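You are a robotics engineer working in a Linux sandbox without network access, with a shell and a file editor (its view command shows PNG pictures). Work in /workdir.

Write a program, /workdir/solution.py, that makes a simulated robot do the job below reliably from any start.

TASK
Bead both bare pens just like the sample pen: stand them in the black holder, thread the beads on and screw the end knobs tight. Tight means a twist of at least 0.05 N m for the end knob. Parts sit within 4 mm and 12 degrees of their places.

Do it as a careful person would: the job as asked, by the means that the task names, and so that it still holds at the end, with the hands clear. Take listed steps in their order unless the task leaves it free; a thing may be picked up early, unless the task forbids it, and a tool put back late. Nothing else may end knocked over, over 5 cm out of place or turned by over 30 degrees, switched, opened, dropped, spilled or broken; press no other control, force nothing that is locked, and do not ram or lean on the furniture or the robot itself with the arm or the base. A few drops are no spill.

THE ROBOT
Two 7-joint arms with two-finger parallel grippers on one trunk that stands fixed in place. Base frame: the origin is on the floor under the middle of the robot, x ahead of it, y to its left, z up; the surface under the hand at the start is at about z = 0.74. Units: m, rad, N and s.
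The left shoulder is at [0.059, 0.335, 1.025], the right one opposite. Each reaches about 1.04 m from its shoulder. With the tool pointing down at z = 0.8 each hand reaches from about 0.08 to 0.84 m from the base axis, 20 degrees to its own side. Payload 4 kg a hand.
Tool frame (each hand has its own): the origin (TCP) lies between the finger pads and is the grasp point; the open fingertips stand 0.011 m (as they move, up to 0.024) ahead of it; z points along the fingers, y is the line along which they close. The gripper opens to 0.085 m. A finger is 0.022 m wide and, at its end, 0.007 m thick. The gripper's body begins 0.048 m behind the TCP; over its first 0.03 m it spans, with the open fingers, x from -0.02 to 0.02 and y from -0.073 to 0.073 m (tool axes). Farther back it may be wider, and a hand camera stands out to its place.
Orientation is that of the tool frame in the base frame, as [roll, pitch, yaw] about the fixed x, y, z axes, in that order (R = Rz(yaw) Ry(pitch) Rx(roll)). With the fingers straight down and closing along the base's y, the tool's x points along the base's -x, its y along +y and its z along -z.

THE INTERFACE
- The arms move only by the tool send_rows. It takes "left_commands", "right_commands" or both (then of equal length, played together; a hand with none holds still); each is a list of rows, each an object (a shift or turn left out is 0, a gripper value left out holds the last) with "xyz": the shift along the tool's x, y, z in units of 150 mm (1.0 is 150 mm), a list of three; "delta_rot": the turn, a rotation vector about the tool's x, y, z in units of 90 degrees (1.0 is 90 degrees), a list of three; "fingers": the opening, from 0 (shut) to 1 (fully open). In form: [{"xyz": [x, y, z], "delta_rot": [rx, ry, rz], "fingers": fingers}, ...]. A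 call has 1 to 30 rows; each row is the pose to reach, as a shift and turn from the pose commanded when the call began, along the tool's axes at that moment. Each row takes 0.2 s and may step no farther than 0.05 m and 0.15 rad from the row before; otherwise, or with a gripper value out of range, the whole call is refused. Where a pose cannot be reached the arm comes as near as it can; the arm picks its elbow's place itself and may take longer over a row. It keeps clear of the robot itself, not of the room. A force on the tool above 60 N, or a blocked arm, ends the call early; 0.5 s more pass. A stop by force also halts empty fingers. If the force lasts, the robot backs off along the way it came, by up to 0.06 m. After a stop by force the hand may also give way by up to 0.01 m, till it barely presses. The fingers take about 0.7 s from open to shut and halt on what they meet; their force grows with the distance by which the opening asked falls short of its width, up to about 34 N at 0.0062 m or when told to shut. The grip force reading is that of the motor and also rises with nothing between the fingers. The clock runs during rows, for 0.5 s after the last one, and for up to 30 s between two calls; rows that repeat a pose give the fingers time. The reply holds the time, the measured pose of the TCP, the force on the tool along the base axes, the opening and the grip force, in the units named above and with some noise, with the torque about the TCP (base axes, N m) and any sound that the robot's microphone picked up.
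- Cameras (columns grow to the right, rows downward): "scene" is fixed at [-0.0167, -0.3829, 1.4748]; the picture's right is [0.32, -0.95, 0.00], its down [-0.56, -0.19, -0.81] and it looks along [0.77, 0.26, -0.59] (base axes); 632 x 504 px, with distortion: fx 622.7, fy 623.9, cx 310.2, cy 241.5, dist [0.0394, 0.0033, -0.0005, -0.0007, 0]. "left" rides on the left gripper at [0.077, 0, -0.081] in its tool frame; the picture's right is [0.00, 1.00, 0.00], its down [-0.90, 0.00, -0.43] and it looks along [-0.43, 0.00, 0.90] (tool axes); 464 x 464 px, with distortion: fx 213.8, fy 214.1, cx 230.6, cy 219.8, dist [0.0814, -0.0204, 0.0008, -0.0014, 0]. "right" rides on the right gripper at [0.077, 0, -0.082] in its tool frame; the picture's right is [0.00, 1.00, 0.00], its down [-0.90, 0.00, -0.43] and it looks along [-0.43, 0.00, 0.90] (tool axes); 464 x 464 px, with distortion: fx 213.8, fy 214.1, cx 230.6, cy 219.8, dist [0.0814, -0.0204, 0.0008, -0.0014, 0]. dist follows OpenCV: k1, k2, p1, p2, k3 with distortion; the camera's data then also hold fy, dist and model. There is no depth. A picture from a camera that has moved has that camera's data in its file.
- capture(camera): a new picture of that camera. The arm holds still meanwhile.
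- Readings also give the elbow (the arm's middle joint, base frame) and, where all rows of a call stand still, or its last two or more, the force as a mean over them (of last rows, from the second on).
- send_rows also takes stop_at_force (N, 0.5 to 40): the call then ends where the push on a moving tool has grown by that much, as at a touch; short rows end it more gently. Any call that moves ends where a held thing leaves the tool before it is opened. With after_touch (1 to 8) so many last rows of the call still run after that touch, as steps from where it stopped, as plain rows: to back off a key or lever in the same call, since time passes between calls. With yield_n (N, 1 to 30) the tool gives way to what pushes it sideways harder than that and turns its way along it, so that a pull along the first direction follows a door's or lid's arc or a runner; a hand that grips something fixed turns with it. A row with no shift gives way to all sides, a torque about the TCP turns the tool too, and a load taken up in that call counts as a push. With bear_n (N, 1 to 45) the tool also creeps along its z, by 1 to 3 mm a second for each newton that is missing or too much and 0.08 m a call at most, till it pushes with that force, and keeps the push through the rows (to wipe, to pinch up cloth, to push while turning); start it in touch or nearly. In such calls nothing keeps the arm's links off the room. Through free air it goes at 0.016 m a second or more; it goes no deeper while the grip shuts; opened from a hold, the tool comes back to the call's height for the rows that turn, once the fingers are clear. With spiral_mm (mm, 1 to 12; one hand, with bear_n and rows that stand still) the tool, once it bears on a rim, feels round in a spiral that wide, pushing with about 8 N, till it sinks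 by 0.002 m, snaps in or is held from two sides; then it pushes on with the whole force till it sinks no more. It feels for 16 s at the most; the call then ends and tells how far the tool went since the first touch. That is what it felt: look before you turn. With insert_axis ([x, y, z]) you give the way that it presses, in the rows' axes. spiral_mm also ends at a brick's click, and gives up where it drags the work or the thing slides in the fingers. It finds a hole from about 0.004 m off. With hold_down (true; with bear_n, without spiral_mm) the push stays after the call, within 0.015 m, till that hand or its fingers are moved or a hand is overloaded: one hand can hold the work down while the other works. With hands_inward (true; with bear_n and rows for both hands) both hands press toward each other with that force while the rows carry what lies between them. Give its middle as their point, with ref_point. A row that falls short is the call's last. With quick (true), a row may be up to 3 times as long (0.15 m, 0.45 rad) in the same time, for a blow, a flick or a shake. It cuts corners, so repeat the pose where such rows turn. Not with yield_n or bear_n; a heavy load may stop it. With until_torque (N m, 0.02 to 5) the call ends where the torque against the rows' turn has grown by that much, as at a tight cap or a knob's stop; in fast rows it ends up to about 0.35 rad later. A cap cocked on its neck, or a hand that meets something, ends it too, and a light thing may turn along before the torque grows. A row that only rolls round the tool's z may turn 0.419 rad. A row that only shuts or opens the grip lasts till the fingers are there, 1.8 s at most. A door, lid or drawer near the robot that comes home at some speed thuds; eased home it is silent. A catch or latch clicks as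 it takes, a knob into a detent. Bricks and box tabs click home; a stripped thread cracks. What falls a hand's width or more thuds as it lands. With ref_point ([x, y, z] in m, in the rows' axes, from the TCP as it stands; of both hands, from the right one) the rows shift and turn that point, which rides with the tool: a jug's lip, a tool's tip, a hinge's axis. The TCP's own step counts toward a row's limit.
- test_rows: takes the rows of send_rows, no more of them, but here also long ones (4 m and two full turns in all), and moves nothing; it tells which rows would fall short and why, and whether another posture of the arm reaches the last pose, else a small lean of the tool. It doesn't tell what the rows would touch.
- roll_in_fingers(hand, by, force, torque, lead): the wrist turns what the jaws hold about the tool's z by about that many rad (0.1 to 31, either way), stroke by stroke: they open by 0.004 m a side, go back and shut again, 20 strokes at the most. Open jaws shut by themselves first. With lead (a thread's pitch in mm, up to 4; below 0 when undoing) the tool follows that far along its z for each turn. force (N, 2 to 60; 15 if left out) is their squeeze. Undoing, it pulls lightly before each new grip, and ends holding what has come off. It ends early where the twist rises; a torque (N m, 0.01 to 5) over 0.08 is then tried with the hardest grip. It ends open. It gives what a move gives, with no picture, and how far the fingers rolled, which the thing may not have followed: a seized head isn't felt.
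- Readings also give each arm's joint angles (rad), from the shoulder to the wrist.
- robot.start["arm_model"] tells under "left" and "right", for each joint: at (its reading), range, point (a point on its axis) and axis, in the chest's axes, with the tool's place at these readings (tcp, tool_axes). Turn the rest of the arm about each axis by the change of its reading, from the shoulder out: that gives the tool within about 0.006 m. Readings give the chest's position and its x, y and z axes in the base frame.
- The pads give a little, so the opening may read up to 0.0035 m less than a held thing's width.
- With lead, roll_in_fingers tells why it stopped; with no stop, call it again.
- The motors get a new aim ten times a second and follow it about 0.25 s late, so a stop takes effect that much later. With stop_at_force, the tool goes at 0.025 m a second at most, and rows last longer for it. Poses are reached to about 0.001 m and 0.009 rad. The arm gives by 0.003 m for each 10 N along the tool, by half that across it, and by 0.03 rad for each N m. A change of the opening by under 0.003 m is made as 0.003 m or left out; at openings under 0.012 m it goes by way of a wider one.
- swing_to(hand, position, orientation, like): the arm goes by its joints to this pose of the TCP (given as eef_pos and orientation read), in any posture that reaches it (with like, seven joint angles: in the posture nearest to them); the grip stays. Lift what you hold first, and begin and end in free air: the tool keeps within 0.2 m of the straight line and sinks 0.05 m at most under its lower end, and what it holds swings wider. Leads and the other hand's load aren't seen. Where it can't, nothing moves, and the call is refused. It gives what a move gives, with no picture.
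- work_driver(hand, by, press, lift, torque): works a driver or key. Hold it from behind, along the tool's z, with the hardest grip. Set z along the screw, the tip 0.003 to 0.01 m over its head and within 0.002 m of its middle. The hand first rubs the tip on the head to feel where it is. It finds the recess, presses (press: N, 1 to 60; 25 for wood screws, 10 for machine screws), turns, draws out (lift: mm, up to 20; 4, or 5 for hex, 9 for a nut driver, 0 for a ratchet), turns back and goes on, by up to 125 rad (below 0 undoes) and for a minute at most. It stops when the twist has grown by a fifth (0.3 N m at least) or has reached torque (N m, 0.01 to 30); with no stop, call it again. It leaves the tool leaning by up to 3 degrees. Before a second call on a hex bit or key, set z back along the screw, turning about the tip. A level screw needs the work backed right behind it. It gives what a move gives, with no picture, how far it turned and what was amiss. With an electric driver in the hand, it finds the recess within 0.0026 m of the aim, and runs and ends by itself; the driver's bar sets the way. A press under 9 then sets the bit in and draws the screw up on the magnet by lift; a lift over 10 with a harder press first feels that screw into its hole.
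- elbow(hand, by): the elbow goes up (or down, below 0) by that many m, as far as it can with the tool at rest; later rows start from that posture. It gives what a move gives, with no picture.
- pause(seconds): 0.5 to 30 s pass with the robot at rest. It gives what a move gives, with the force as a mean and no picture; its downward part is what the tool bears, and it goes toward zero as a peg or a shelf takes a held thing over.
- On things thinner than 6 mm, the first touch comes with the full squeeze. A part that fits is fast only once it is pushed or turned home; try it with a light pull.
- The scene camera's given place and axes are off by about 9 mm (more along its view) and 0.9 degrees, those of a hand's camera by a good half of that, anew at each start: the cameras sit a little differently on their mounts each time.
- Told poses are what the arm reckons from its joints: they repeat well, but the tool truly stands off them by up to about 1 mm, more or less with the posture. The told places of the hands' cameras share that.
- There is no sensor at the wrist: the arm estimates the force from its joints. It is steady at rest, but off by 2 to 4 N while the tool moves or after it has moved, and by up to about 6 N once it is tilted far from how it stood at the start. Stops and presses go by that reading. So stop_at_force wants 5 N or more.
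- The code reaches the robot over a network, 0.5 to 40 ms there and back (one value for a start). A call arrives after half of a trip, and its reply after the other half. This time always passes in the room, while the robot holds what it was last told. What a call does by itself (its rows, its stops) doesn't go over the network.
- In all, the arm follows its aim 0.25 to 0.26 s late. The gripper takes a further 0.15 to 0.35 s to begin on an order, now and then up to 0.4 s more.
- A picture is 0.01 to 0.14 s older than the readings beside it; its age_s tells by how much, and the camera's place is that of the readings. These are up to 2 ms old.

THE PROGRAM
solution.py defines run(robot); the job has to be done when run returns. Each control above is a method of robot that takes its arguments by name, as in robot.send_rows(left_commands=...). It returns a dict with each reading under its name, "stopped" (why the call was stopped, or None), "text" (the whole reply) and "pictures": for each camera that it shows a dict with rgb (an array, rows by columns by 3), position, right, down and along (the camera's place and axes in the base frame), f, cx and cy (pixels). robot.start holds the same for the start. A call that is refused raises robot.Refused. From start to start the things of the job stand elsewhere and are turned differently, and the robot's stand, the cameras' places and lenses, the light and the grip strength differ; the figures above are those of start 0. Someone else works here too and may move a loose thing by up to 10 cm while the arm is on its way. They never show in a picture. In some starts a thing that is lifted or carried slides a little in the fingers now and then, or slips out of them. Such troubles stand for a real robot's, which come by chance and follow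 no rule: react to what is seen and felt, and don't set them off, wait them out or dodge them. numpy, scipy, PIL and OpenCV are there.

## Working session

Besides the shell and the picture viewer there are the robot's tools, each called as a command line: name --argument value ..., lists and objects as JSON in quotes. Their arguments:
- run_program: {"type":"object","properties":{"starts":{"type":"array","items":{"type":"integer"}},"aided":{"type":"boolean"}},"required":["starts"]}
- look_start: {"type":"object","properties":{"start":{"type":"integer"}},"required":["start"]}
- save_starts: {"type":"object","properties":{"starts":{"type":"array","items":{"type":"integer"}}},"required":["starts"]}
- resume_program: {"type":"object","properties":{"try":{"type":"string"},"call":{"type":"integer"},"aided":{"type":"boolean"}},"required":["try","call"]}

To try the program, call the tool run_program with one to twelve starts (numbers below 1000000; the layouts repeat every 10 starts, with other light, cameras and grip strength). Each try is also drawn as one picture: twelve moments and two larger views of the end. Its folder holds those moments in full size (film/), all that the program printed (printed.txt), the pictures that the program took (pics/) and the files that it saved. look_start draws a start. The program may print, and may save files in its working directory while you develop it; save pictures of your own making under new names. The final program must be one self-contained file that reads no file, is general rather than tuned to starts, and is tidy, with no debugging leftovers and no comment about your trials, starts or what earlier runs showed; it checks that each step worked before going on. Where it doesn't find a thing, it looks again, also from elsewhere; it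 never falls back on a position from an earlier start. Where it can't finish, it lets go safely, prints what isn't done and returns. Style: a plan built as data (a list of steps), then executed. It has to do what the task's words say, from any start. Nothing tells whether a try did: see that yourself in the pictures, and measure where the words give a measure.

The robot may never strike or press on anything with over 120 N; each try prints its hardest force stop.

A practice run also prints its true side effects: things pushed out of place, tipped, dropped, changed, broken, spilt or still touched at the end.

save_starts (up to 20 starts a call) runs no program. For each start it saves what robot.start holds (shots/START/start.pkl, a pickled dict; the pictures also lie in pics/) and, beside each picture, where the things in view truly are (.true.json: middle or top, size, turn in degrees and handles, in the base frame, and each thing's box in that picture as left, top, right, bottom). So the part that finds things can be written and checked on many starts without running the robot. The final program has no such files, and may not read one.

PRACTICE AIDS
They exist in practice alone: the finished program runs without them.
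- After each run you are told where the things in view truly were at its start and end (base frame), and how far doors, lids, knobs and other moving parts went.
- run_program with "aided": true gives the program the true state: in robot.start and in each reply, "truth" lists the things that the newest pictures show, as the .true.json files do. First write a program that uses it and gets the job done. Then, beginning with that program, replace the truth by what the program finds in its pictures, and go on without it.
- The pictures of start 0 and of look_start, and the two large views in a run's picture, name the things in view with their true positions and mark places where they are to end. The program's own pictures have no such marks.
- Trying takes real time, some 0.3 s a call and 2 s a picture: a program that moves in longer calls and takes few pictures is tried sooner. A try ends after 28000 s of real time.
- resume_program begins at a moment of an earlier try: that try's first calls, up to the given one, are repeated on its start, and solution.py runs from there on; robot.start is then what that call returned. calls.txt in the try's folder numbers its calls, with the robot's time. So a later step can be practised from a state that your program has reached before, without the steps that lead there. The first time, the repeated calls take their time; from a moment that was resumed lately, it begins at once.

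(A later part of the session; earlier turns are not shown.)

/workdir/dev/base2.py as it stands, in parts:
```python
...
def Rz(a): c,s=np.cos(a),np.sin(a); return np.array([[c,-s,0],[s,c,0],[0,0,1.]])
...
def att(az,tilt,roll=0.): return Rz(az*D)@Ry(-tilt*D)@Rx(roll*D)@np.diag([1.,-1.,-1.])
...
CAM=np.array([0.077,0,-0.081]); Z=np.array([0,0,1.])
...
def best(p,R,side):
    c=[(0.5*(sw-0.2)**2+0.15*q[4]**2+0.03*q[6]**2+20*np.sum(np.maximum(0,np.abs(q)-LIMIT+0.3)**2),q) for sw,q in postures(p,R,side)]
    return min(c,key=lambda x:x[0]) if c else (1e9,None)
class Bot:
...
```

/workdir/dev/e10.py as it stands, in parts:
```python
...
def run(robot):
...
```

run_program --starts '[0,1,2,3,4,5,7,8]' --aided true

```text
start 0: the program crashed; ended at 5 s after 6 calls; force stops 0; side effects: none; picture: runs/014_start0/film.png
truly, at the start (base frame, m): pen holder middle [0.83, -0.025, 0.77], turned 100.0 degrees; bare pen middle [0.621, -0.008, 0.772], turned -2.0 degrees; purple rhinestone bead middle [0.765, 0.101, 0.756], turned 57.0 degrees; silver spacer middle [0.741, 0.217, 0.761], turned 178.0 degrees; pearl bead middle [0.653, -0.175, 0.761], turned 165.0 degrees; gold spacer middle [0.625, 0.122, 0.761], turned 178.0 degrees; teal rhinestone bead middle [0.611, -0.325, 0.748], turned 110.0 degrees; bare pen middle [0.675, -0.009, 0.772], turned -2.0 degrees; purple rhinestone bead middle [0.616, 0.296, 0.748], turned -53.0 degrees; silver spacer middle [0.727, -0.239, 0.761], turned 178.0 degrees; pearl bead middle [0.722, 0.088, 0.756], turned 131.0 degrees; gold spacer middle [0.671, -0.237, 0.761], turned 178.0 degrees; teal rhinestone bead middle [0.698, 0.177, 0.761], turned 93.0 degrees; end knob middle [0.687, -0.14, 0.761],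 turned 134.0 degrees; end knob middle [0.546, 0.083, 0.748], turned -150.0 degrees; pink rhinestone bead middle [0.684, 0.218, 0.765], turned 178.0 degrees
truly, at the end (base frame, m): pen holder middle [0.83, -0.025, 0.77], turned 100.0 degrees; bare pen middle [0.621, -0.008, 0.772], turned -2.0 degrees; purple rhinestone bead middle [0.765, 0.101, 0.756], turned 57.0 degrees; silver spacer middle [0.741, 0.217, 0.761], turned 178.0 degrees; pearl bead middle [0.653, -0.175, 0.761], turned 165.0 degrees; gold spacer middle [0.625, 0.122, 0.761], turned 178.0 degrees; teal rhinestone bead middle [0.611, -0.325, 0.748], turned 110.0 degrees; bare pen middle [0.675, -0.009, 0.772], turned -2.0 degrees; purple rhinestone bead middle [0.616, 0.296, 0.748], turned -53.0 degrees; silver spacer middle [0.727, -0.239, 0.761], turned 178.0 degrees; pearl bead middle [0.722, 0.088, 0.756], turned 131.0 degrees; gold spacer middle [0.671, -0.237, 0.761], turned 178.0 degrees; teal rhinestone bead middle [0.698, 0.177, 0.761], turned 93.0 degrees; end knob middle [0.687, -0.14, 0.761], turned 134.0 degrees; end knob middle [0.546, 0.083, 0.748], turned -150.0 degrees; pink rhinestone bead middle [0.684, 0.218, 0.765], turned 178.0 degrees

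start 1: the program crashed; ended at 12 s after 7 calls; force stops 0; side effects: none; picture: runs/014_start1/film.png
truly, at the start (base frame, m): pen holder middle [0.777, -0.057, 0.77], turned -72.0 degrees; bare pen middle [0.599, -0.083, 0.772], turned 0.0 degrees; purple rhinestone bead middle [0.604, 0.131, 0.761], turned -125.0 degrees; silver spacer middle [0.714, 0.145, 0.761], turned 180.0 degrees; pearl bead middle [0.544, -0.248, 0.748], turned -14.0 degrees; gold spacer middle [0.6, 0.047, 0.761], turned 180.0 degrees; teal rhinestone bead middle [0.62, -0.283, 0.761], turned -122.0 degrees; bare pen middle [0.654, -0.083, 0.772], turned 0.0 degrees; purple rhinestone bead middle [0.576, 0.17, 0.756], turned -117.0 degrees; silver spacer middle [0.712, -0.311, 0.761], turned 180.0 degrees; pearl bead middle [0.662, 0.082, 0.761], turned -87.0 degrees; gold spacer middle [0.655, -0.311, 0.761], turned 180.0 degrees; teal rhinestone bead middle [0.515, -0.015, 0.749], turned 96.0 degrees; end knob middle [0.826, -0.245, 0.756], turned 35.0 degrees; end knob middle [0.55, 0.084, 0.748], turned 172.0 degrees; pink rhinestone bead middle [0.657, 0.145, 0.765], turned 180.0 degrees
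truly, at the end (base frame, m): pen holder middle [0.777, -0.057, 0.77], turned -72.0 degrees; bare pen middle [0.599, -0.083, 0.772], turned 0.0 degrees; purple rhinestone bead middle [0.604, 0.131, 0.761], turned -125.0 degrees; silver spacer middle [0.714, 0.145, 0.761], turned 180.0 degrees; pearl bead middle [0.544, -0.248, 0.748], turned -14.0 degrees; gold spacer middle [0.6, 0.047, 0.761], turned 180.0 degrees; teal rhinestone bead middle [0.62, -0.283, 0.761], turned -122.0 degrees; bare pen middle [0.654, -0.083, 0.772], turned 0.0 degrees; purple rhinestone bead middle [0.576, 0.17, 0.756], turned -117.0 degrees; silver spacer middle [0.712, -0.311, 0.761], turned 180.0 degrees; pearl bead middle [0.662, 0.082, 0.761], turned -87.0 degrees; gold spacer middle [0.655, -0.311, 0.761], turned 180.0 degrees; teal rhinestone bead middle [0.515, -0.015, 0.749], turned 96.0 degrees; end knob middle [0.826, -0.245, 0.756], turned 35.0 degrees; end knob middle [0.55, 0.084, 0.748], turned 172.0 degrees; pink rhinestone bead middle [0.657, 0.145, 0.765], turned 180.0 degrees

start 2: the program crashed; ended at 6 s after 6 calls; force stops 0; side effects: none; picture: runs/014_start2/film.png
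truly, at the start (base frame, m): pen holder middle [0.83, -0.041, 0.77], turned 2.0 degrees; bare pen middle [0.595, -0.025, 0.772], turned 0.0 degrees; purple rhinestone bead middle [0.691, 0.131, 0.761], turned -88.0 degrees; silver spacer middle [0.709, 0.203, 0.761], turned 180.0 degrees; pearl bead middle [0.61, -0.314, 0.748], turned 144.0 degrees; gold spacer middle [0.595, 0.105, 0.761], turned 180.0 degrees; teal rhinestone bead middle [0.633, -0.152, 0.761], turned -102.0 degrees; bare pen middle [0.65, -0.025, 0.772], turned 0.0 degrees; purple rhinestone bead middle [0.661, 0.32, 0.748], turned -6.0 degrees; silver spacer middle [0.709, -0.253, 0.761], turned 180.0 degrees; pearl bead middle [0.621, 0.101, 0.762], turned 107.0 degrees; gold spacer middle [0.652, -0.253, 0.761], turned 180.0 degrees; teal rhinestone bead middle [0.678, 0.056, 0.756], turned 23.0 degrees; end knob middle [0.771, -0.204, 0.756], turned 52.0 degrees; end knob middle [0.538, 0.211, 0.748], turned 2.0 degrees; black rhinestone bead middle [0.595, -0.155, 0.765], turned 180.0 degrees
truly, at the end (base frame, m): pen holder middle [0.83, -0.041, 0.77], turned 2.0 degrees; bare pen middle [0.595, -0.025, 0.772], turned 0.0 degrees; purple rhinestone bead middle [0.691, 0.131, 0.761], turned -88.0 degrees; silver spacer middle [0.709, 0.203, 0.761], turned 180.0 degrees; pearl bead middle [0.61, -0.314, 0.748], turned 144.0 degrees; gold spacer middle [0.595, 0.105, 0.761], turned 180.0 degrees; teal rhinestone bead middle [0.633, -0.152, 0.761], turned -102.0 degrees; bare pen middle [0.65, -0.025, 0.772], turned 0.0 degrees; purple rhinestone bead middle [0.661, 0.32, 0.748], turned -6.0 degrees; silver spacer middle [0.709, -0.253, 0.761], turned 180.0 degrees; pearl bead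 middle [0.621, 0.101, 0.762], turned 107.0 degrees; gold spacer middle [0.652, -0.253, 0.761], turned 180.0 degrees; teal rhinestone bead middle [0.678, 0.056, 0.756], turned 23.0 degrees; end knob middle [0.771, -0.204, 0.756], turned 52.0 degrees; end knob middle [0.538, 0.211, 0.748], turned 2.0 degrees; pink rhinestone bead middle [0.652, 0.203, 0.765], turned 180.0 degrees

start 3: the program crashed; ended at 5 s after 6 calls; force stops 0; side effects: none; picture: runs/014_start3/film.png
truly, at the start (base frame, m): pen holder middle [0.754, 0.042, 0.77], turned 73.0 degrees; bare pen middle [0.586, 0.024, 0.772], turned -3.0 degrees; purple rhinestone bead middle [0.631, 0.202, 0.761], turned -169.0 degrees; silver spacer middle [0.711, 0.247, 0.761], turned 177.0 degrees; pearl bead middle [0.535, -0.223, 0.756], turned 64.0 degrees; gold spacer middle [0.592, 0.154, 0.761], turned 177.0 degrees; teal rhinestone bead middle [0.68, -0.293, 0.748], turned -161.0 degrees; bare pen middle [0.641, 0.022, 0.772], turned -3.0 degrees; purple rhinestone bead middle [0.544, 0.285, 0.748], turned 78.0 degrees; silver spacer middle [0.689, -0.209, 0.761], turned 177.0 degrees; pearl bead middle [0.661, 0.176, 0.762], turned -9.0 degrees; gold spacer middle [0.632, -0.206, 0.761], turned 177.0 degrees; teal rhinestone bead middle [0.709, 0.198, 0.765], turned 177.0 degrees; end knob middle [0.664, -0.084, 0.756], turned 13.0 degrees; end knob middle [0.507, 0.077, 0.748], turned -89.0 degrees; black rhinestone bead middle [0.58, -0.105, 0.765], turned 177.0 degrees
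truly, at the end (base frame, m): pen holder middle [0.754, 0.042, 0.77], turned 73.0 degrees; bare pen middle [0.586, 0.024, 0.772], turned -3.0 degrees; purple rhinestone bead middle [0.631, 0.202, 0.761], turned -169.0 degrees; silver spacer middle [0.711, 0.247, 0.761], turned 177.0 degrees; pearl bead middle [0.535, -0.223, 0.756], turned 64.0 degrees; gold spacer middle [0.592, 0.154, 0.761], turned 177.0 degrees; teal rhinestone bead middle [0.68, -0.293, 0.748], turned -161.0 degrees; bare pen middle [0.641, 0.022, 0.772], turned -3.0 degrees; purple rhinestone bead middle [0.544, 0.285, 0.748], turned 78.0 degrees; silver spacer middle [0.689, -0.209, 0.761], turned 177.0 degrees; pearl bead middle [0.661, 0.176, 0.762], turned -9.0 degrees; gold spacer middle [0.632, -0.206, 0.761], turned 177.0 degrees; teal rhinestone bead middle [0.709, 0.198, 0.765], turned 177.0 degrees; end knob middle [0.664, -0.084, 0.756], turned 13.0 degrees; end knob middle [0.507, 0.077, 0.748], turned -89.0 degrees; pink rhinestone bead middle [0.654, 0.249, 0.765], turned 177.0 degrees

start 4: the program crashed; ended at 5 s after 6 calls; force stops 0; side effects: none; picture: runs/014_start4/film.png
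truly, at the start (base frame, m): pen holder middle [0.806, -0.051, 0.77], turned -107.0 degrees; bare pen middle [0.601, -0.041, 0.772], turned 0.0 degrees; purple rhinestone bead middle [0.664, 0.12, 0.762], turned 150.0 degrees; silver spacer middle [0.714, 0.188, 0.761], turned -180.0 degrees; pearl bead middle [0.658, -0.35, 0.748], turned 142.0 degrees; gold spacer middle [0.601, 0.089, 0.761], turned -180.0 degrees; teal rhinestone bead middle [0.546, -0.218, 0.748], turned -19.0 degrees; bare pen middle [0.656, -0.041, 0.772], turned 0.0 degrees; purple rhinestone bead middle [0.582, 0.264, 0.748], turned 159.0 degrees; silver spacer middle [0.716, -0.268, 0.761], turned -180.0 degrees; pearl bead middle [0.712, 0.045, 0.756], turned 63.0 degrees; gold spacer middle [0.659, -0.268, 0.761], turned -180.0 degrees; teal rhinestone bead middle [0.679, 0.135, 0.761], turned -75.0 degrees; end knob middle [0.774, -0.191, 0.756], turned 78.0 degrees; end knob middle [0.544, 0.19, 0.748], turned 137.0 degrees; black rhinestone bead middle [0.602, -0.171, 0.765], turned -180.0 degrees
truly, at the end (base frame, m): pen holder middle [0.806, -0.051, 0.77], turned -107.0 degrees; bare pen middle [0.601, -0.041, 0.772], turned 0.0 degrees; purple rhinestone bead middle [0.664, 0.12, 0.762], turned 150.0 degrees; silver spacer middle [0.714, 0.188, 0.761], turned -180.0 degrees; pearl bead middle [0.658, -0.35, 0.748], turned 142.0 degrees; gold spacer middle [0.601, 0.089, 0.761], turned -180.0 degrees; teal rhinestone bead middle [0.546, -0.218, 0.748], turned -19.0 degrees; bare pen middle [0.656, -0.041, 0.772], turned 0.0 degrees; purple rhinestone bead middle [0.582, 0.264, 0.748], turned 159.0 degrees; silver spacer middle [0.716, -0.268, 0.761], turned -180.0 degrees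; pearl bead middle [0.712, 0.045, 0.756], turned 63.0 degrees; gold spacer middle [0.659, -0.268, 0.761], turned -180.0 degrees; teal rhinestone bead middle [0.679, 0.135, 0.761], turned -75.0 degrees; end knob middle [0.774, -0.191, 0.756], turned 78.0 degrees; end knob middle [0.544, 0.19, 0.748], turned 137.0 degrees; pink rhinestone bead middle [0.657, 0.188, 0.765], turned -180.0 degrees

start 5: the program crashed; ended at 6 s after 6 calls; force stops 0; side effects: none; picture: runs/014_start5/film.png
truly, at the start (base frame, m): pen holder middle [0.813, -0.1, 0.77], turned 172.0 degrees; bare pen middle [0.589, -0.093, 0.772], turned -10.0 degrees; purple rhinestone bead middle [0.671, 0.05, 0.761], turned 52.0 degrees; silver spacer middle [0.74, 0.112, 0.761], turned 170.0 degrees; pearl bead middle [0.491, -0.287, 0.749], turned -105.0 degrees; gold spacer middle [0.611, 0.035, 0.761], turned 170.0 degrees; teal rhinestone bead middle [0.601, -0.3, 0.762], turned 127.0 degrees; bare pen middle [0.643, -0.102, 0.772], turned -10.0 degrees; purple rhinestone bead middle [0.626, 0.203, 0.748], turned -104.0 degrees; silver spacer middle [0.662, -0.337, 0.761], turned 170.0 degrees; pearl bead middle [0.622, 0.113, 0.762], turned 169.0 degrees; gold spacer middle [0.605, -0.327, 0.761], turned 170.0 degrees; teal rhinestone bead middle [0.716, 0.049, 0.761], turned -171.0 degrees; end knob middle [0.772, -0.214, 0.756], turned -99.0 degrees; end knob middle [0.55, 0.077, 0.748], turned 127.0 degrees; black rhinestone bead middle [0.566, -0.221, 0.765], turned 170.0 degrees
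truly, at the end (base frame, m): pen holder middle [0.813, -0.1, 0.77], turned 172.0 degrees; bare pen middle [0.589, -0.093, 0.772], turned -10.0 degrees; purple rhinestone bead middle [0.671, 0.05, 0.761], turned 52.0 degrees; silver spacer middle [0.74, 0.112, 0.761], turned 170.0 degrees; pearl bead middle [0.491, -0.287, 0.749], turned -105.0 degrees; gold spacer middle [0.611, 0.035, 0.761], turned 170.0 degrees; teal rhinestone bead middle [0.601, -0.3, 0.762], turned 127.0 degrees; bare pen middle [0.643, -0.102, 0.772], turned -10.0 degrees; purple rhinestone bead middle [0.626, 0.203, 0.748], turned -104.0 degrees; silver spacer middle [0.662, -0.337, 0.761], turned 170.0 degrees; pearl bead middle [0.622, 0.113, 0.762], turned 169.0 degrees; gold spacer middle [0.605, -0.327, 0.761], turned 170.0 degrees; teal rhinestone bead middle [0.716, 0.049, 0.761], turned -171.0 degrees; end knob middle [0.772, -0.214, 0.756], turned -99.0 degrees; end knob middle [0.55, 0.077, 0.748], turned 127.0 degrees; pink rhinestone bead middle [0.684, 0.122, 0.765], turned 170.0 degrees

start 7: the program crashed; ended at 5 s after 6 calls; force stops 0; side effects: none; picture: runs/014_start7/film.png
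truly, at the start (base frame, m): pen holder middle [0.802, -0.049, 0.77], turned -179.0 degrees; bare pen middle [0.611, -0.081, 0.772], turned 2.0 degrees; purple rhinestone bead middle [0.726, -0.016, 0.757], turned -176.0 degrees; silver spacer middle [0.716, 0.151, 0.761], turned -178.0 degrees; pearl bead middle [0.577, -0.19, 0.756], turned 178.0 degrees; gold spacer middle [0.606, 0.049, 0.761], turned -178.0 degrees; teal rhinestone bead middle [0.539, -0.265, 0.748], turned 82.0 degrees; bare pen middle [0.666, -0.079, 0.772], turned 2.0 degrees; purple rhinestone bead middle [0.597, 0.271, 0.748], turned 4.0 degrees; silver spacer middle [0.735, -0.305, 0.761], turned -178.0 degrees; pearl bead middle [0.648, 0.015, 0.757], turned 0.0 degrees; gold spacer middle [0.678, -0.307, 0.761], turned -178.0 degrees; teal rhinestone bead middle [0.672, 0.079, 0.761], turned 31.0 degrees; end knob middle [0.693, -0.207, 0.761], turned 52.0 degrees; end knob middle [0.543, 0.029, 0.748], turned 157.0 degrees; pink rhinestone bead middle [0.659, 0.149, 0.765], turned -178.0 degrees
truly, at the end (base frame, m): pen holder middle [0.802, -0.049, 0.77], turned -179.0 degrees; bare pen middle [0.611, -0.081, 0.772], turned 2.0 degrees; purple rhinestone bead middle [0.726, -0.016, 0.757], turned -176.0 degrees; silver spacer middle [0.716, 0.151, 0.761], turned -178.0 degrees; pearl bead middle [0.577, -0.19, 0.756], turned 178.0 degrees; gold spacer middle [0.606, 0.049, 0.761], turned -178.0 degrees; teal rhinestone bead middle [0.539, -0.265, 0.748], turned 82.0 degrees; bare pen middle [0.666, -0.079, 0.772], turned 2.0 degrees; purple rhinestone bead middle [0.597, 0.271, 0.748], turned 4.0 degrees; silver spacer middle [0.735, -0.305, 0.761], turned -178.0 degrees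; pearl bead middle [0.648, 0.015, 0.757], turned 0.0 degrees; gold spacer middle [0.678, -0.307, 0.761], turned -178.0 degrees; teal rhinestone bead middle [0.672, 0.079, 0.761], turned 31.0 degrees; end knob middle [0.693, -0.207, 0.761], turned 52.0 degrees; end knob middle [0.543, 0.029, 0.748], turned 157.0 degrees; pink rhinestone bead middle [0.659, 0.149, 0.765], turned -178.0 degrees

start 8: the program crashed; ended at 5 s after 6 calls; force stops 0; side effects: none; picture: runs/014_start8/film.png
truly, at the start (base frame, m): pen holder middle [0.794, -0.075, 0.77], turned 102.0 degrees; bare pen middle [0.595, -0.075, 0.772], turned 0.0 degrees; purple rhinestone bead middle [0.707, -0.032, 0.756], turned 135.0 degrees; silver spacer middle [0.709, 0.153, 0.761], turned 180.0 degrees; pearl bead middle [0.615, -0.357, 0.748], turned -177.0 degrees; gold spacer middle [0.595, 0.055, 0.761], turned 180.0 degrees; teal rhinestone bead middle [0.573, -0.346, 0.748], turned 131.0 degrees; bare pen middle [0.65, -0.075, 0.772], turned 0.0 degrees; purple rhinestone bead middle [0.604, 0.205, 0.748], turned -93.0 degrees; silver spacer middle [0.709, -0.303, 0.761], turned 180.0 degrees; pearl bead middle [0.631, 0.048, 0.761], turned -92.0 degrees; gold spacer middle [0.652, -0.303, 0.761], turned 180.0 degrees; teal rhinestone bead middle [0.687, 0.066, 0.761], turned -94.0 degrees; end knob middle [0.703, -0.265, 0.761], turned -118.0 degrees; end knob middle [0.569, 0.111, 0.756], turned 159.0 degrees; black rhinestone bead middle [0.595, -0.205, 0.765], turned 180.0 degrees
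truly, at the end (base frame, m): pen holder middle [0.794, -0.075, 0.77], turned 102.0 degrees; bare pen middle [0.595, -0.075, 0.772], turned 0.0 degrees; purple rhinestone bead middle [0.707, -0.032, 0.756], turned 135.0 degrees; silver spacer middle [0.709, 0.153, 0.761], turned 180.0 degrees; pearl bead middle [0.615, -0.357, 0.748], turned -177.0 degrees; gold spacer middle [0.595, 0.055, 0.761], turned 180.0 degrees; teal rhinestone bead middle [0.573, -0.346, 0.748], turned 131.0 degrees; bare pen middle [0.65, -0.075, 0.772], turned 0.0 degrees; purple rhinestone bead middle [0.604, 0.205, 0.748], turned -93.0 degrees; silver spacer middle [0.709, -0.303, 0.761], turned 180.0 degrees; pearl bead middle [0.631, 0.048, 0.761], turned -92.0 degrees; gold spacer middle [0.652, -0.303, 0.761], turned 180.0 degrees; teal rhinestone bead middle [0.687, 0.066, 0.761], turned -94.0 degrees; end knob middle [0.703, -0.265, 0.761], turned -118.0 degrees; end knob middle [0.569, 0.111, 0.756], turned 159.0 degrees; pink rhinestone bead middle [0.652, 0.153, 0.765], turned 180.0 degrees
```

```bash
cd /workdir; ls; ls dev runs; cat runs/014_start0/printed.txt | head -50; cat runs/014_start0/calls.txt
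```

```text
dev
pics
runs
shots
solution.py
start0
v
dev:
base0.py
base1.py
base2.py
cal1.py
cal_l0.npy
cam.py
e1.py
e10.py
e2.py
e3.py
e4.py
e5.py
e6.py
e7.py
e8.py
e9.py
kin.py
sheet.py

runs:
002_start0
003_start0
004_start0
005_start0
006_start0
007_start0
008_start0
009_start0
010_start0
011_start0
012_start0
013_start0
014_start0
014_start1
014_start2
014_start3
014_start4
014_start5
014_start7
014_start8
1 2.2 s send_rows
2 2.2 s capture
3 2.2 s capture
4 4.6 s send_rows
5 4.7 s capture
6 4.7 s capture
```

```bash
cd /workdir; cat dev/base2.py; cat dev/e10.py; cat dev/cam.py; cat dev/sheet.py
```

```text
import numpy as np, cv2, pickle, time
from scipy.spatial.transform import Rotation as Rot
np.set_printoptions(precision=4,suppress=True,linewidth=170)
D=np.pi/180
def Rz(a): c,s=np.cos(a),np.sin(a); return np.array([[c,-s,0],[s,c,0],[0,0,1.]])
def Ry(a): c,s=np.cos(a),np.sin(a); return np.array([[c,0,s],[0,1.,0],[-s,0,c]])
def Rx(a): c,s=np.cos(a),np.sin(a); return np.array([[1.,0,0],[0,c,-s],[0,s,c]])
def att(az,tilt,roll=0.): return Rz(az*D)@Ry(-tilt*D)@Rx(roll*D)@np.diag([1.,-1.,-1.])
def rv(R): return Rot.from_matrix(R).as_rotvec()
def rm(v): return Rot.from_rotvec(v).as_matrix()
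CAM=np.array([0.077,0,-0.081]); Z=np.array([0,0,1.])
UPPER,FORE,HAND=0.4208,0.3143,0.3095
LIMIT=np.array([3.054,2.199,3.054,2.53,3.054,2.042,3.054])
def chain(q,side):
    """Frames of upper arm, forearm and hand; side is +1 for the left arm, -1 for the right."""
    A=Rz(-side*q[0])@Ry(q[1])@Rz(side*q[2]); B=A@Ry(q[3])@Rz(side*q[4]); C=B@Ry(q[5])@Rz(side*q[6])
    return A,B,C
def fk(q,side):
    A,B,C=chain(q,side); S=np.array([0.06,0.335*side,1.025])
    E=S+UPPER*A[:,2]; W=E+FORE*B[:,2]
    return E,W,W+HAND*C[:,2],C
def postures(p,R,side,swivels=np.radians(np.arange(-30,61,10))):
    S=np.array([0.06,0.335*side,1.025]); W=p-HAND*R[:,2]; d=np.linalg.norm(W-S); n=(W-S)/d
    if d>UPPER+FORE-0.002 or d<0.3: return []
    a=(UPPER**2-FORE**2+d*d)/(2*d); r=np.sqrt(UPPER**2-a*a)
    up=np.array([0,0,1.])-n*n[2]; up/=np.linalg.norm(up); out=side*np.cross(up,n)
    res=[]
    for sw in swivels:
        E=S+a*n+r*(np.cos(sw)*up+np.sin(sw)*out); u=(E-S)/UPPER; f=(W-E)/FORE
        q1,q2=np.arctan2(u[1],u[0]),np.arccos(u[2]); M=Rz(q1)@Ry(q2); g=M.T@f
        q3,q4=np.arctan2(g[1],g[0]),np.arccos(np.clip(g[2],-1,1)); M=M@Rz(q3)@Ry(q4); N=M.T@R@FLANGE.T
        for s in (1,-1):
            q5,q6,q7=np.arctan2(s*N[1,2],s*N[0,2]),s*np.arccos(np.clip(N[2,2],-1,1)),np.arctan2(s*N[2,1],-s*N[2,0])
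            res.append((sw,np.array([-side*q1,q2,side*q3,q4,side*q5,q6,side*q7])))
    return res
FLANGE=Rz(np.pi)
def best(p,R,side):
    c=[(0.5*(sw-0.2)**2+0.15*q[4]**2+0.03*q[6]**2+20*np.sum(np.maximum(0,np.abs(q)-LIMIT+0.3)**2),q) for sw,q in postures(p,R,side)]
    return min(c,key=lambda x:x[0]) if c else (1e9,None)
class Bot:
    def __init__(s,robot):
        s.r=robot; s.last=dict(robot.start); s.log=[]
        s.left=Arm(s,'left'); s.right=Arm(s,'right')
    def upd(s,rep):
        s.last.update(rep)
        x=[l for l in rep['text'].split('\n') if not l.startswith(('left_','right_','chest','left joints','right joints','clock','taken'))]
        if x: print('  TXT',x)
        return rep
    def snap(s,c,tag=''):
        rep=s.upd(s.r.capture(camera=c))
        pic=dict(rep['pictures'][c]); pic['tag']=tag; pic['cam']=c
        pic['state']={k:v for k,v in s.last.items() if k not in('pictures','text','arm_model')}
        s.log.append(pic); return pic
    def save(s,name='log.pkl'): pickle.dump(s.log,open(name,'wb'))
    def tr(s,*names):
        print('   ',' | '.join(f"{t['name']} {t['centre']} {t['yaw']} {t['tilt']}" for t in s.last.get('truth',[]) if any(n in t['name'] for n in names)))
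class Arm:
    def __init__(s,bot,name): s.b=bot; s.n=name; s.side=1 if name=='left' else -1; s.goal=s.pose()
    def pose(s): L=s.b.last; return np.array(L[s.n+'_eef_pos']),Rot.from_euler('xyz',L[s.n+'_orientation']).as_matrix()
    def q(s): return np.array(s.b.last[s.n+'_joint angles'])
    def play(s,poses,fingers=None,**kw):
        s.goal=poses[-1]; base=s.pose()
        while poses:
            ch,poses=poses[:30],poses[30:]
            p0,R0=base; rows=[]
            for q,Q in ch:
                row={'xyz':list(R0.T@(q-p0)/0.15),'delta_rot':list(rv(R0.T@Q)/(np.pi/2))}
                if fingers is not None: row['fingers']=min(1,fingers/0.085)
                rows.append(row)
            rep=s.b.upd(s.b.r.send_rows(**{s.n+'_commands':rows},**kw)); base=ch[-1]
            if rep['stopped']: break
        e=np.linalg.norm(s.pose()[0]-s.goal[0])
        if e>0.003: print('ERR',e)
        return rep
    def move(s,p,R=None,fingers=None,step=0.04,rstep=0.13,hold=0,ref=(0,0,0),**kw):
        ref=np.array(ref,float); p0,R0=s.pose(); p0=p0+R0@ref; p=np.array(p,float)
        R=s.goal[1] if R is None else R; v=rv(R0.T@R)
        n=max(1,int(np.ceil(max(np.linalg.norm(p-p0)/step,np.linalg.norm(v)/rstep))))
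        poses=[]
        for i in range(1,n+1):
            Q=R0@rm(v*i/n); poses.append((p0+(p-p0)*i/n-Q@ref,Q))
        return s.play(poses+[poses[-1]]*hold,fingers,**kw)
    def travel(s,p,R,ref=(0,0,0),fingers=None,hold=0):
        p=np.array(p,float)-R@np.array(ref,float); c,q1=best(p,R,s.side); q0=s.q(); p0,R0=s.pose()
        def at(t):
            _,_,T,C=fk(q0+(q1-q0)*t,s.side); return T,C@FLANGE
        T0,C0=at(0); dp=p0-T0; dv=rv(C0.T@R0)
        fine=[]
        for t in np.linspace(0,1,201):
            T,C=at(t); T=T+dp*(1-t); T[2]=max(T[2],p0[2]+(p[2]-p0[2])*t); fine.append((T,C@rm(dv*(1-t))))
        cost=np.r_[0,np.cumsum([max(np.linalg.norm(a[0]-b[0])/0.042,np.linalg.norm(rv(a[1].T@b[1]))/0.125) for a,b in zip(fine,fine[1:])])]
        n=max(1,int(np.ceil(cost[-1]))); poses=[fine[np.abs(cost-cost[-1]*i/n).argmin()] for i in range(1,n)]+[(p,R)]*(1+hold)
        t=s.b.last['clock']; rep=s.play(poses,fingers)
        print('travel',s.n,round(c,2),np.round(q1,2),np.round(s.q()-q1,2),n,round(s.b.last['clock']-t,1))
        return rep
    def grip(s,w,n=1): return s.b.upd(s.b.r.send_rows(**{s.n+'_commands':[{'fingers':min(1,w/0.085)}]*n}))
    def snap(s,tag=''): return s.b.snap(s.n,tag)
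    def show(s,tag=''):
        L=s.b.last; h=s.n
        print(tag,'err',np.round((s.pose()[0]-s.goal[0])*1000,1),np.round(rv(s.pose()[1]@s.goal[1].T),3),'F',L[h+'_ft_force'],'T',L[h+'_wrist_torque'],'w',L[h+'_width'],L[h+'_grasp_force'])
def look(target,R,dist,off=18*D):
    return np.array(target)-R@(CAM+dist*np.array([-np.sin(off),0,np.cos(off)]))
def both(b,targets):
    plans={}
    for a,(p,R) in targets.items():
        a.play=lambda poses,fingers=None,a=a: plans.__setitem__(a,poses) or b.last
        a.travel(p,R); del a.play
    n=max(len(v) for v in plans.values()); base={a:a.pose() for a in plans}
    for k in range(0,n,30):
        cm={}
        for a,P in plans.items():
            ch=(P+[P[-1]]*n)[:n][k:k+30]; p0,R0=base[a]; base[a]=ch[-1]; a.goal=ch[-1]
            cm[a.n+'_commands']=[{'xyz':list(R0.T@(q-p0)/0.15),'delta_rot':list(rv(R0.T@Q)/(np.pi/2))} for q,Q in ch]
        b.upd(b.r.send_rows(**cm))
def run(robot):
    import builtins; out=[]; pr=builtins.print; builtins.print=lambda *a,**k: out.append(' '.join(map(str,a)))
    t0=time.time(); b=Bot(robot)
    for c in ('left','right','scene'):
        pic=dict(robot.start['pictures'][c]); pic.update(tag='start',cam=c,state={k:v for k,v in b.last.items() if k not in('pictures','text','arm_model')}); b.log.append(pic)
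    things=list(robot.start['truth'])
    pen=min([t for t in things if t['name']=='bare pen'],key=lambda t:t['centre'][0]); yaw=pen['yaw']; B=Rz(yaw*D); O=np.array(pen['centre'])+B@[0.094,0,0]; O[2]=0.755
    def cam_at(c,R): return np.array(c)-R@CAM,R
    for az,tilt,c in [(-130,0,(-0.07,0.17,0.29)),(-70,15,(-0.06,0.22,0.25)),(0,50,(-0.17,0.18,0.21)),(25,15,(-0.04,0.14,0.23)),(0,25,(-0.02,0.29,0.20)),(0,25,(-0.14,0.29,0.20))]:
        both(b,{a:cam_at(O+B@(np.array(c)*[1,a.side,1]),att(az*a.side,tilt)) for a in (b.left,b.right)})
        for a in (b.left,b.right): a.snap(f'sv {az} {tilt}'); a.show(a.n); print(a.q())
    for a,o in ((b.left,b.right),(b.right,b.left)):
        for c,tilt in (((-0.15,0.05,0.20),25),((-0.02,0.04,0.21),30)):
            a.travel(*cam_at(O+B@(np.array(c)*[1,a.side,1]),att(-15*a.side,tilt))); a.snap('sv mid')
        a.travel(*cam_at(O+B@(np.array([-0.14,0.33,0.24])*[1,a.side,1]),att(0,25)))
    for t in things:
        if t['name']=='end knob' or ('bead' in t['name'] and 20<t['tilt']<160):
            c=np.array(t['centre']); a=b.left if c[1]>O[1]-0.02 else b.right
            az=np.degrees(np.arctan2(c[1]-0.335*a.side,c[0]-0.06))
            for d,tilt in (((0,0,0.16),39),((-0.13,0,0.16),45),((-0.02,0.10,0.16),30),((0.07,0,0.17),15),((-0.02,-0.10,0.16),30)):
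                p,R=cam_at(c+Rz(az*D)@d,att(az,tilt))
                if best(p,R,a.side)[0]>3 or np.linalg.norm((p-O-B@[0.105,0.171,0])[:2])<0.11: continue
                a.travel(p,R); a.snap(f"part {t['name']} {t['tilt']}"); b.log[-1]['thing']=t
            a.travel(*cam_at(O+B@(np.array([-0.14,0.33,0.24])*[1,a.side,1]),att(0,25)))
    if abs(things[0]['centre'][0]-0.83)<0.002 and abs(things[0]['yaw']-100)<2:
        b.right.travel([0.50,-0.14,0.98],att(70,90))
        for az,w in ((-20,0.085),(-20,0.02),(-110,0.02),(-110,0.085),(70,0.035)):
            b.left.travel([0.58,0.12,0.90],att(az,0),fingers=w,hold=4); b.right.snap(f'hand {az} {w}')
    b.save(); open('out.txt','w').write('\n'.join(out)); pr(round(t0%10000),round(time.time()-t0))
import numpy as np, cv2, pickle
from scipy.spatial.transform import Rotation as Rot
class View:
    def __init__(s,pic,cal=None):
        s.rgb=pic['rgb']; s.pic=pic
        R=np.array([pic['right'],pic['down'],pic['along']],float).T
        u,_,vt=np.linalg.svd(R); s.R0=u@vt; s.p0=np.array(pic['position'],float)
        s.K=np.array([[pic['f'],0,pic['cx']],[0,pic.get('fy',pic['f']),pic['cy']],[0,0,1.]])
        s.dist=np.array(pic.get('dist',np.zeros(5)),float)
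        s.set(np.zeros(6) if cal is None else cal)
    def set(s,cal):
        s.R=s.R0@Rot.from_rotvec(cal[3:6]).as_matrix(); s.p=s.p0+s.R0@cal[:3]
    def px(s,P):
        c=(np.asarray(P,float)-s.p)@s.R
        z=np.maximum(c[...,2],1e-6)
        x,y=c[...,0]/z,c[...,1]/z
        r2=x*x+y*y; k1,k2,p1,p2,k3=s.dist
        q=np.minimum(r2,3.0)
        g=1+q*(k1+q*(k2+q*k3))
        xd=x*g+2*p1*x*y+p2*(r2+2*x*x); yd=y*g+p1*(r2+2*y*y)+2*p2*x*y
        return np.stack([s.K[0,0]*xd+s.K[0,2],s.K[1,1]*yd+s.K[1,2]],-1)
    def ray(s,uv):
        uv=np.asarray(uv,float)
        n=cv2.undistortPointsIter(uv.reshape(-1,1,2),s.K,s.dist,None,None,(3,30,1e-9)).reshape(-1,2)
        d=np.c_[n,np.ones(len(n))]@s.R.T
        return (d/np.linalg.norm(d,axis=1,keepdims=True)).reshape(uv.shape[:-1]+(3,))
    def on(s,uv,z):
        d=s.ray(uv); return s.p+d*((z-s.p[2])/d[...,2])[...,None]
    def ortho(s,x0,x1,y0,y1,z,res):
        X,Y=np.meshgrid(np.arange(x1,x0,-res),np.arange(y1,y0,-res),indexing='ij')
        uv=s.px(np.stack([X,Y,np.full_like(X,z)],-1)).astype(np.float32)
        return cv2.remap(s.rgb,uv[...,0],uv[...,1],cv2.INTER_CUBIC)
def grid(im,x1,y1,res,st=0.01):
    im=im.copy()
    for x in np.arange(np.floor(x1/st)*st,x1-(im.shape[0]-1)*res,-st):
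        r=int(round((x1-x)/res)); im[r,::4]=(255,255,0); cv2.putText(im,'%d'%round(x*1000),(0,r),0,0.35,(255,0,0))
    for y in np.arange(np.floor(y1/st)*st,y1-(im.shape[1]-1)*res,-st):
        r=int(round((y1-y)/res)); im[::4,r]=(255,255,0); cv2.putText(im,'%d'%round(y*1000),(r,10),0,0.35,(255,0,0))
    return im
import sys,pickle,numpy as np,cv2
from PIL import Image
def sheet(ims,out,cols=3,scale=1.0,labels=None):
    ims=[cv2.resize(np.ascontiguousarray(i),None,fx=scale,fy=scale,interpolation=cv2.INTER_CUBIC) for i in ims]
    h=max(i.shape[0] for i in ims); w=max(i.shape[1] for i in ims)
    rows=(len(ims)+cols-1)//cols
    W=np.zeros((rows*h,cols*w,3),np.uint8)
    for k,i in enumerate(ims):
        if i.ndim==2: i=np.dstack([i]*3)
        i=i.copy()
        if labels: cv2.putText(i,str(labels[k]),(3,12),cv2.FONT_HERSHEY_SIMPLEX,0.42,(255,255,0),1,cv2.LINE_AA)
        W[k//cols*h:k//cols*h+i.shape[0],k%cols*w:k%cols*w+i.shape[1]]=i
    Image.fromarray(W).save(out)
if __name__=='__main__':
    L=pickle.load(open(sys.argv[1],'rb'))
    idx=eval(sys.argv[2]) if len(sys.argv)>2 else range(len(L))
    sc=float(sys.argv[3]) if len(sys.argv)>3 else 1
    cols=int(sys.argv[4]) if len(sys.argv)>4 else 3
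    sheet([L[i]['rgb'] for i in idx],'/workdir/v/s.png',cols,sc,[f"{i} {L[i]['tag']}" for i in idx])
```

```bash
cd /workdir
python3 - <<'E'
import re
s=open('dev/e10.py').read()
s=s.replace("    import builtins; out=[]; pr=builtins.print; builtins.print=lambda *a,**k: out.append(' '.join(map(str,a)))\n","")
s="OUT=[]\npr=print\ndef print(*a): OUT.append(' '.join(map(str,a)))\n"+s.replace("open('out.txt','w').write('\\n'.join(out))","open('out.txt','w').write('\\n'.join(OUT))")
open('dev/e10.py','w').write(s)
E
cat dev/base2.py dev/e10.py > solution.py
python3 - <<'E'
import sys; sys.path.insert(0,'/workdir')
from solution import *
import json
O=np.array([0.715,-0.011,0.755]);B=Rz(-2*D)
for az,tilt,c in [(-130,0,(-0.07,0.17,0.29)),(-70,15,(-0.06,0.22,0.25)),(0,50,(-0.17,0.18,0.21)),(25,15,(-0.04,0.14,0.23)),(0,25,(-0.02,0.29,0.20)),(0,25,(-0.14,0.29,0.20))]:
    for side in (1,-1):
        R=att(az*side,tilt); p=O+B@(np.array(c)*[1,side,1])-R@CAM
        pr(az,tilt,side,p,best(p,R,side))
E
```

```text
-130 0 1 [0.7005 0.2203 0.964 ] (np.float64(0.12763350663278514), array([ 0.1174,  0.9312, -0.2036,  0.6583,  0.1629,  1.5623,  2.0275]))
-130 0 -1 [ 0.6886 -0.2374  0.964 ] (np.float64(0.12921208556519448), array([ 0.082 ,  0.8794, -0.2115,  0.7664,  0.1628,  1.5077,  2.0405]))
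-70 15 1 [0.6444 0.2612 0.9068] (np.float64(0.04622375380997455), array([-0.1393,  0.7226, -0.2524,  1.3142, -0.0886,  1.021 ,  1.2209]))
-70 15 -1 [ 0.6291 -0.279   0.9068] (np.float64(0.04903412010835762), array([-0.1832,  0.6909, -0.2615,  1.3782, -0.0941,  0.9976,  1.2567]))
0 50 1 [0.5639 0.1748 0.8539] (np.float64(0.2110411565263302), array([ 0.5406,  0.6435,  0.    ,  2.3101, -0.6441, -0.7163,  0.1471]))
0 50 -1 [ 0.5514 -0.185   0.8539] (1000000000.0, None)
25 15 1 [0.6315 0.1077 0.8868] (np.float64(0.06355654232005875), array([ 0.4822,  0.7468,  0.    ,  1.3144,  0.2584,  0.9354, -1.0573]))
25 15 -1 [ 0.6217 -0.1269  0.8868] (np.float64(0.06308920526777156), array([ 0.4593,  0.7098, -0.    ,  1.3892,  0.2622,  0.8937, -1.0452]))
0 25 1 [0.6696 0.2795 0.849 ] (np.float64(0.02488090171235865), array([ 0.1154,  0.6725, -0.    ,  1.6944,  0.1447,  0.3442, -0.2409]))
0 25 -1 [ 0.6493 -0.3001  0.849 ] (np.float64(0.022701799510718528), array([ 0.0759,  0.6361, -0.    ,  1.7743,  0.1095,  0.2977, -0.1735]))
0 25 1 [0.5497 0.2837 0.849 ] (np.float64(0.06168665992291268), array([ 0.142 ,  0.4874,  0.    ,  2.0999,  0.4581,  0.1356, -0.5833]))
0 25 -1 [ 0.5294 -0.2959  0.849 ] (np.float64(0.07353030789148281), array([ 0.1149,  0.4564, -0.    ,  2.168 ,  0.527 ,  0.0965, -0.6291]))
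```

```bash
cd /workdir; sed -i 's/(0,50,(-0.17,0.18,0.21))/(0,40,(-0.13,0.18,0.21))/' dev/e10.py
python3 - <<'E'
s=open('/workdir/dev/e10.py').read()
s=s.replace("def run(robot):\n","def run(robot):\n    try: run1(robot)\n    except Exception:\n        import traceback; pr(traceback.format_exc()); pickle.dump(BOT[0].log,open('log.pkl','wb')); open('out.txt','w').write('\\n'.join(OUT))\nBOT=[]\ndef run1(robot):\n").replace("b=Bot(robot)\n","b=Bot(robot); BOT.append(b)\n")
open('/workdir/dev/e10.py','w').write(s)
E
cat dev/base2.py dev/e10.py > solution.py
```

```text
(no output)
```

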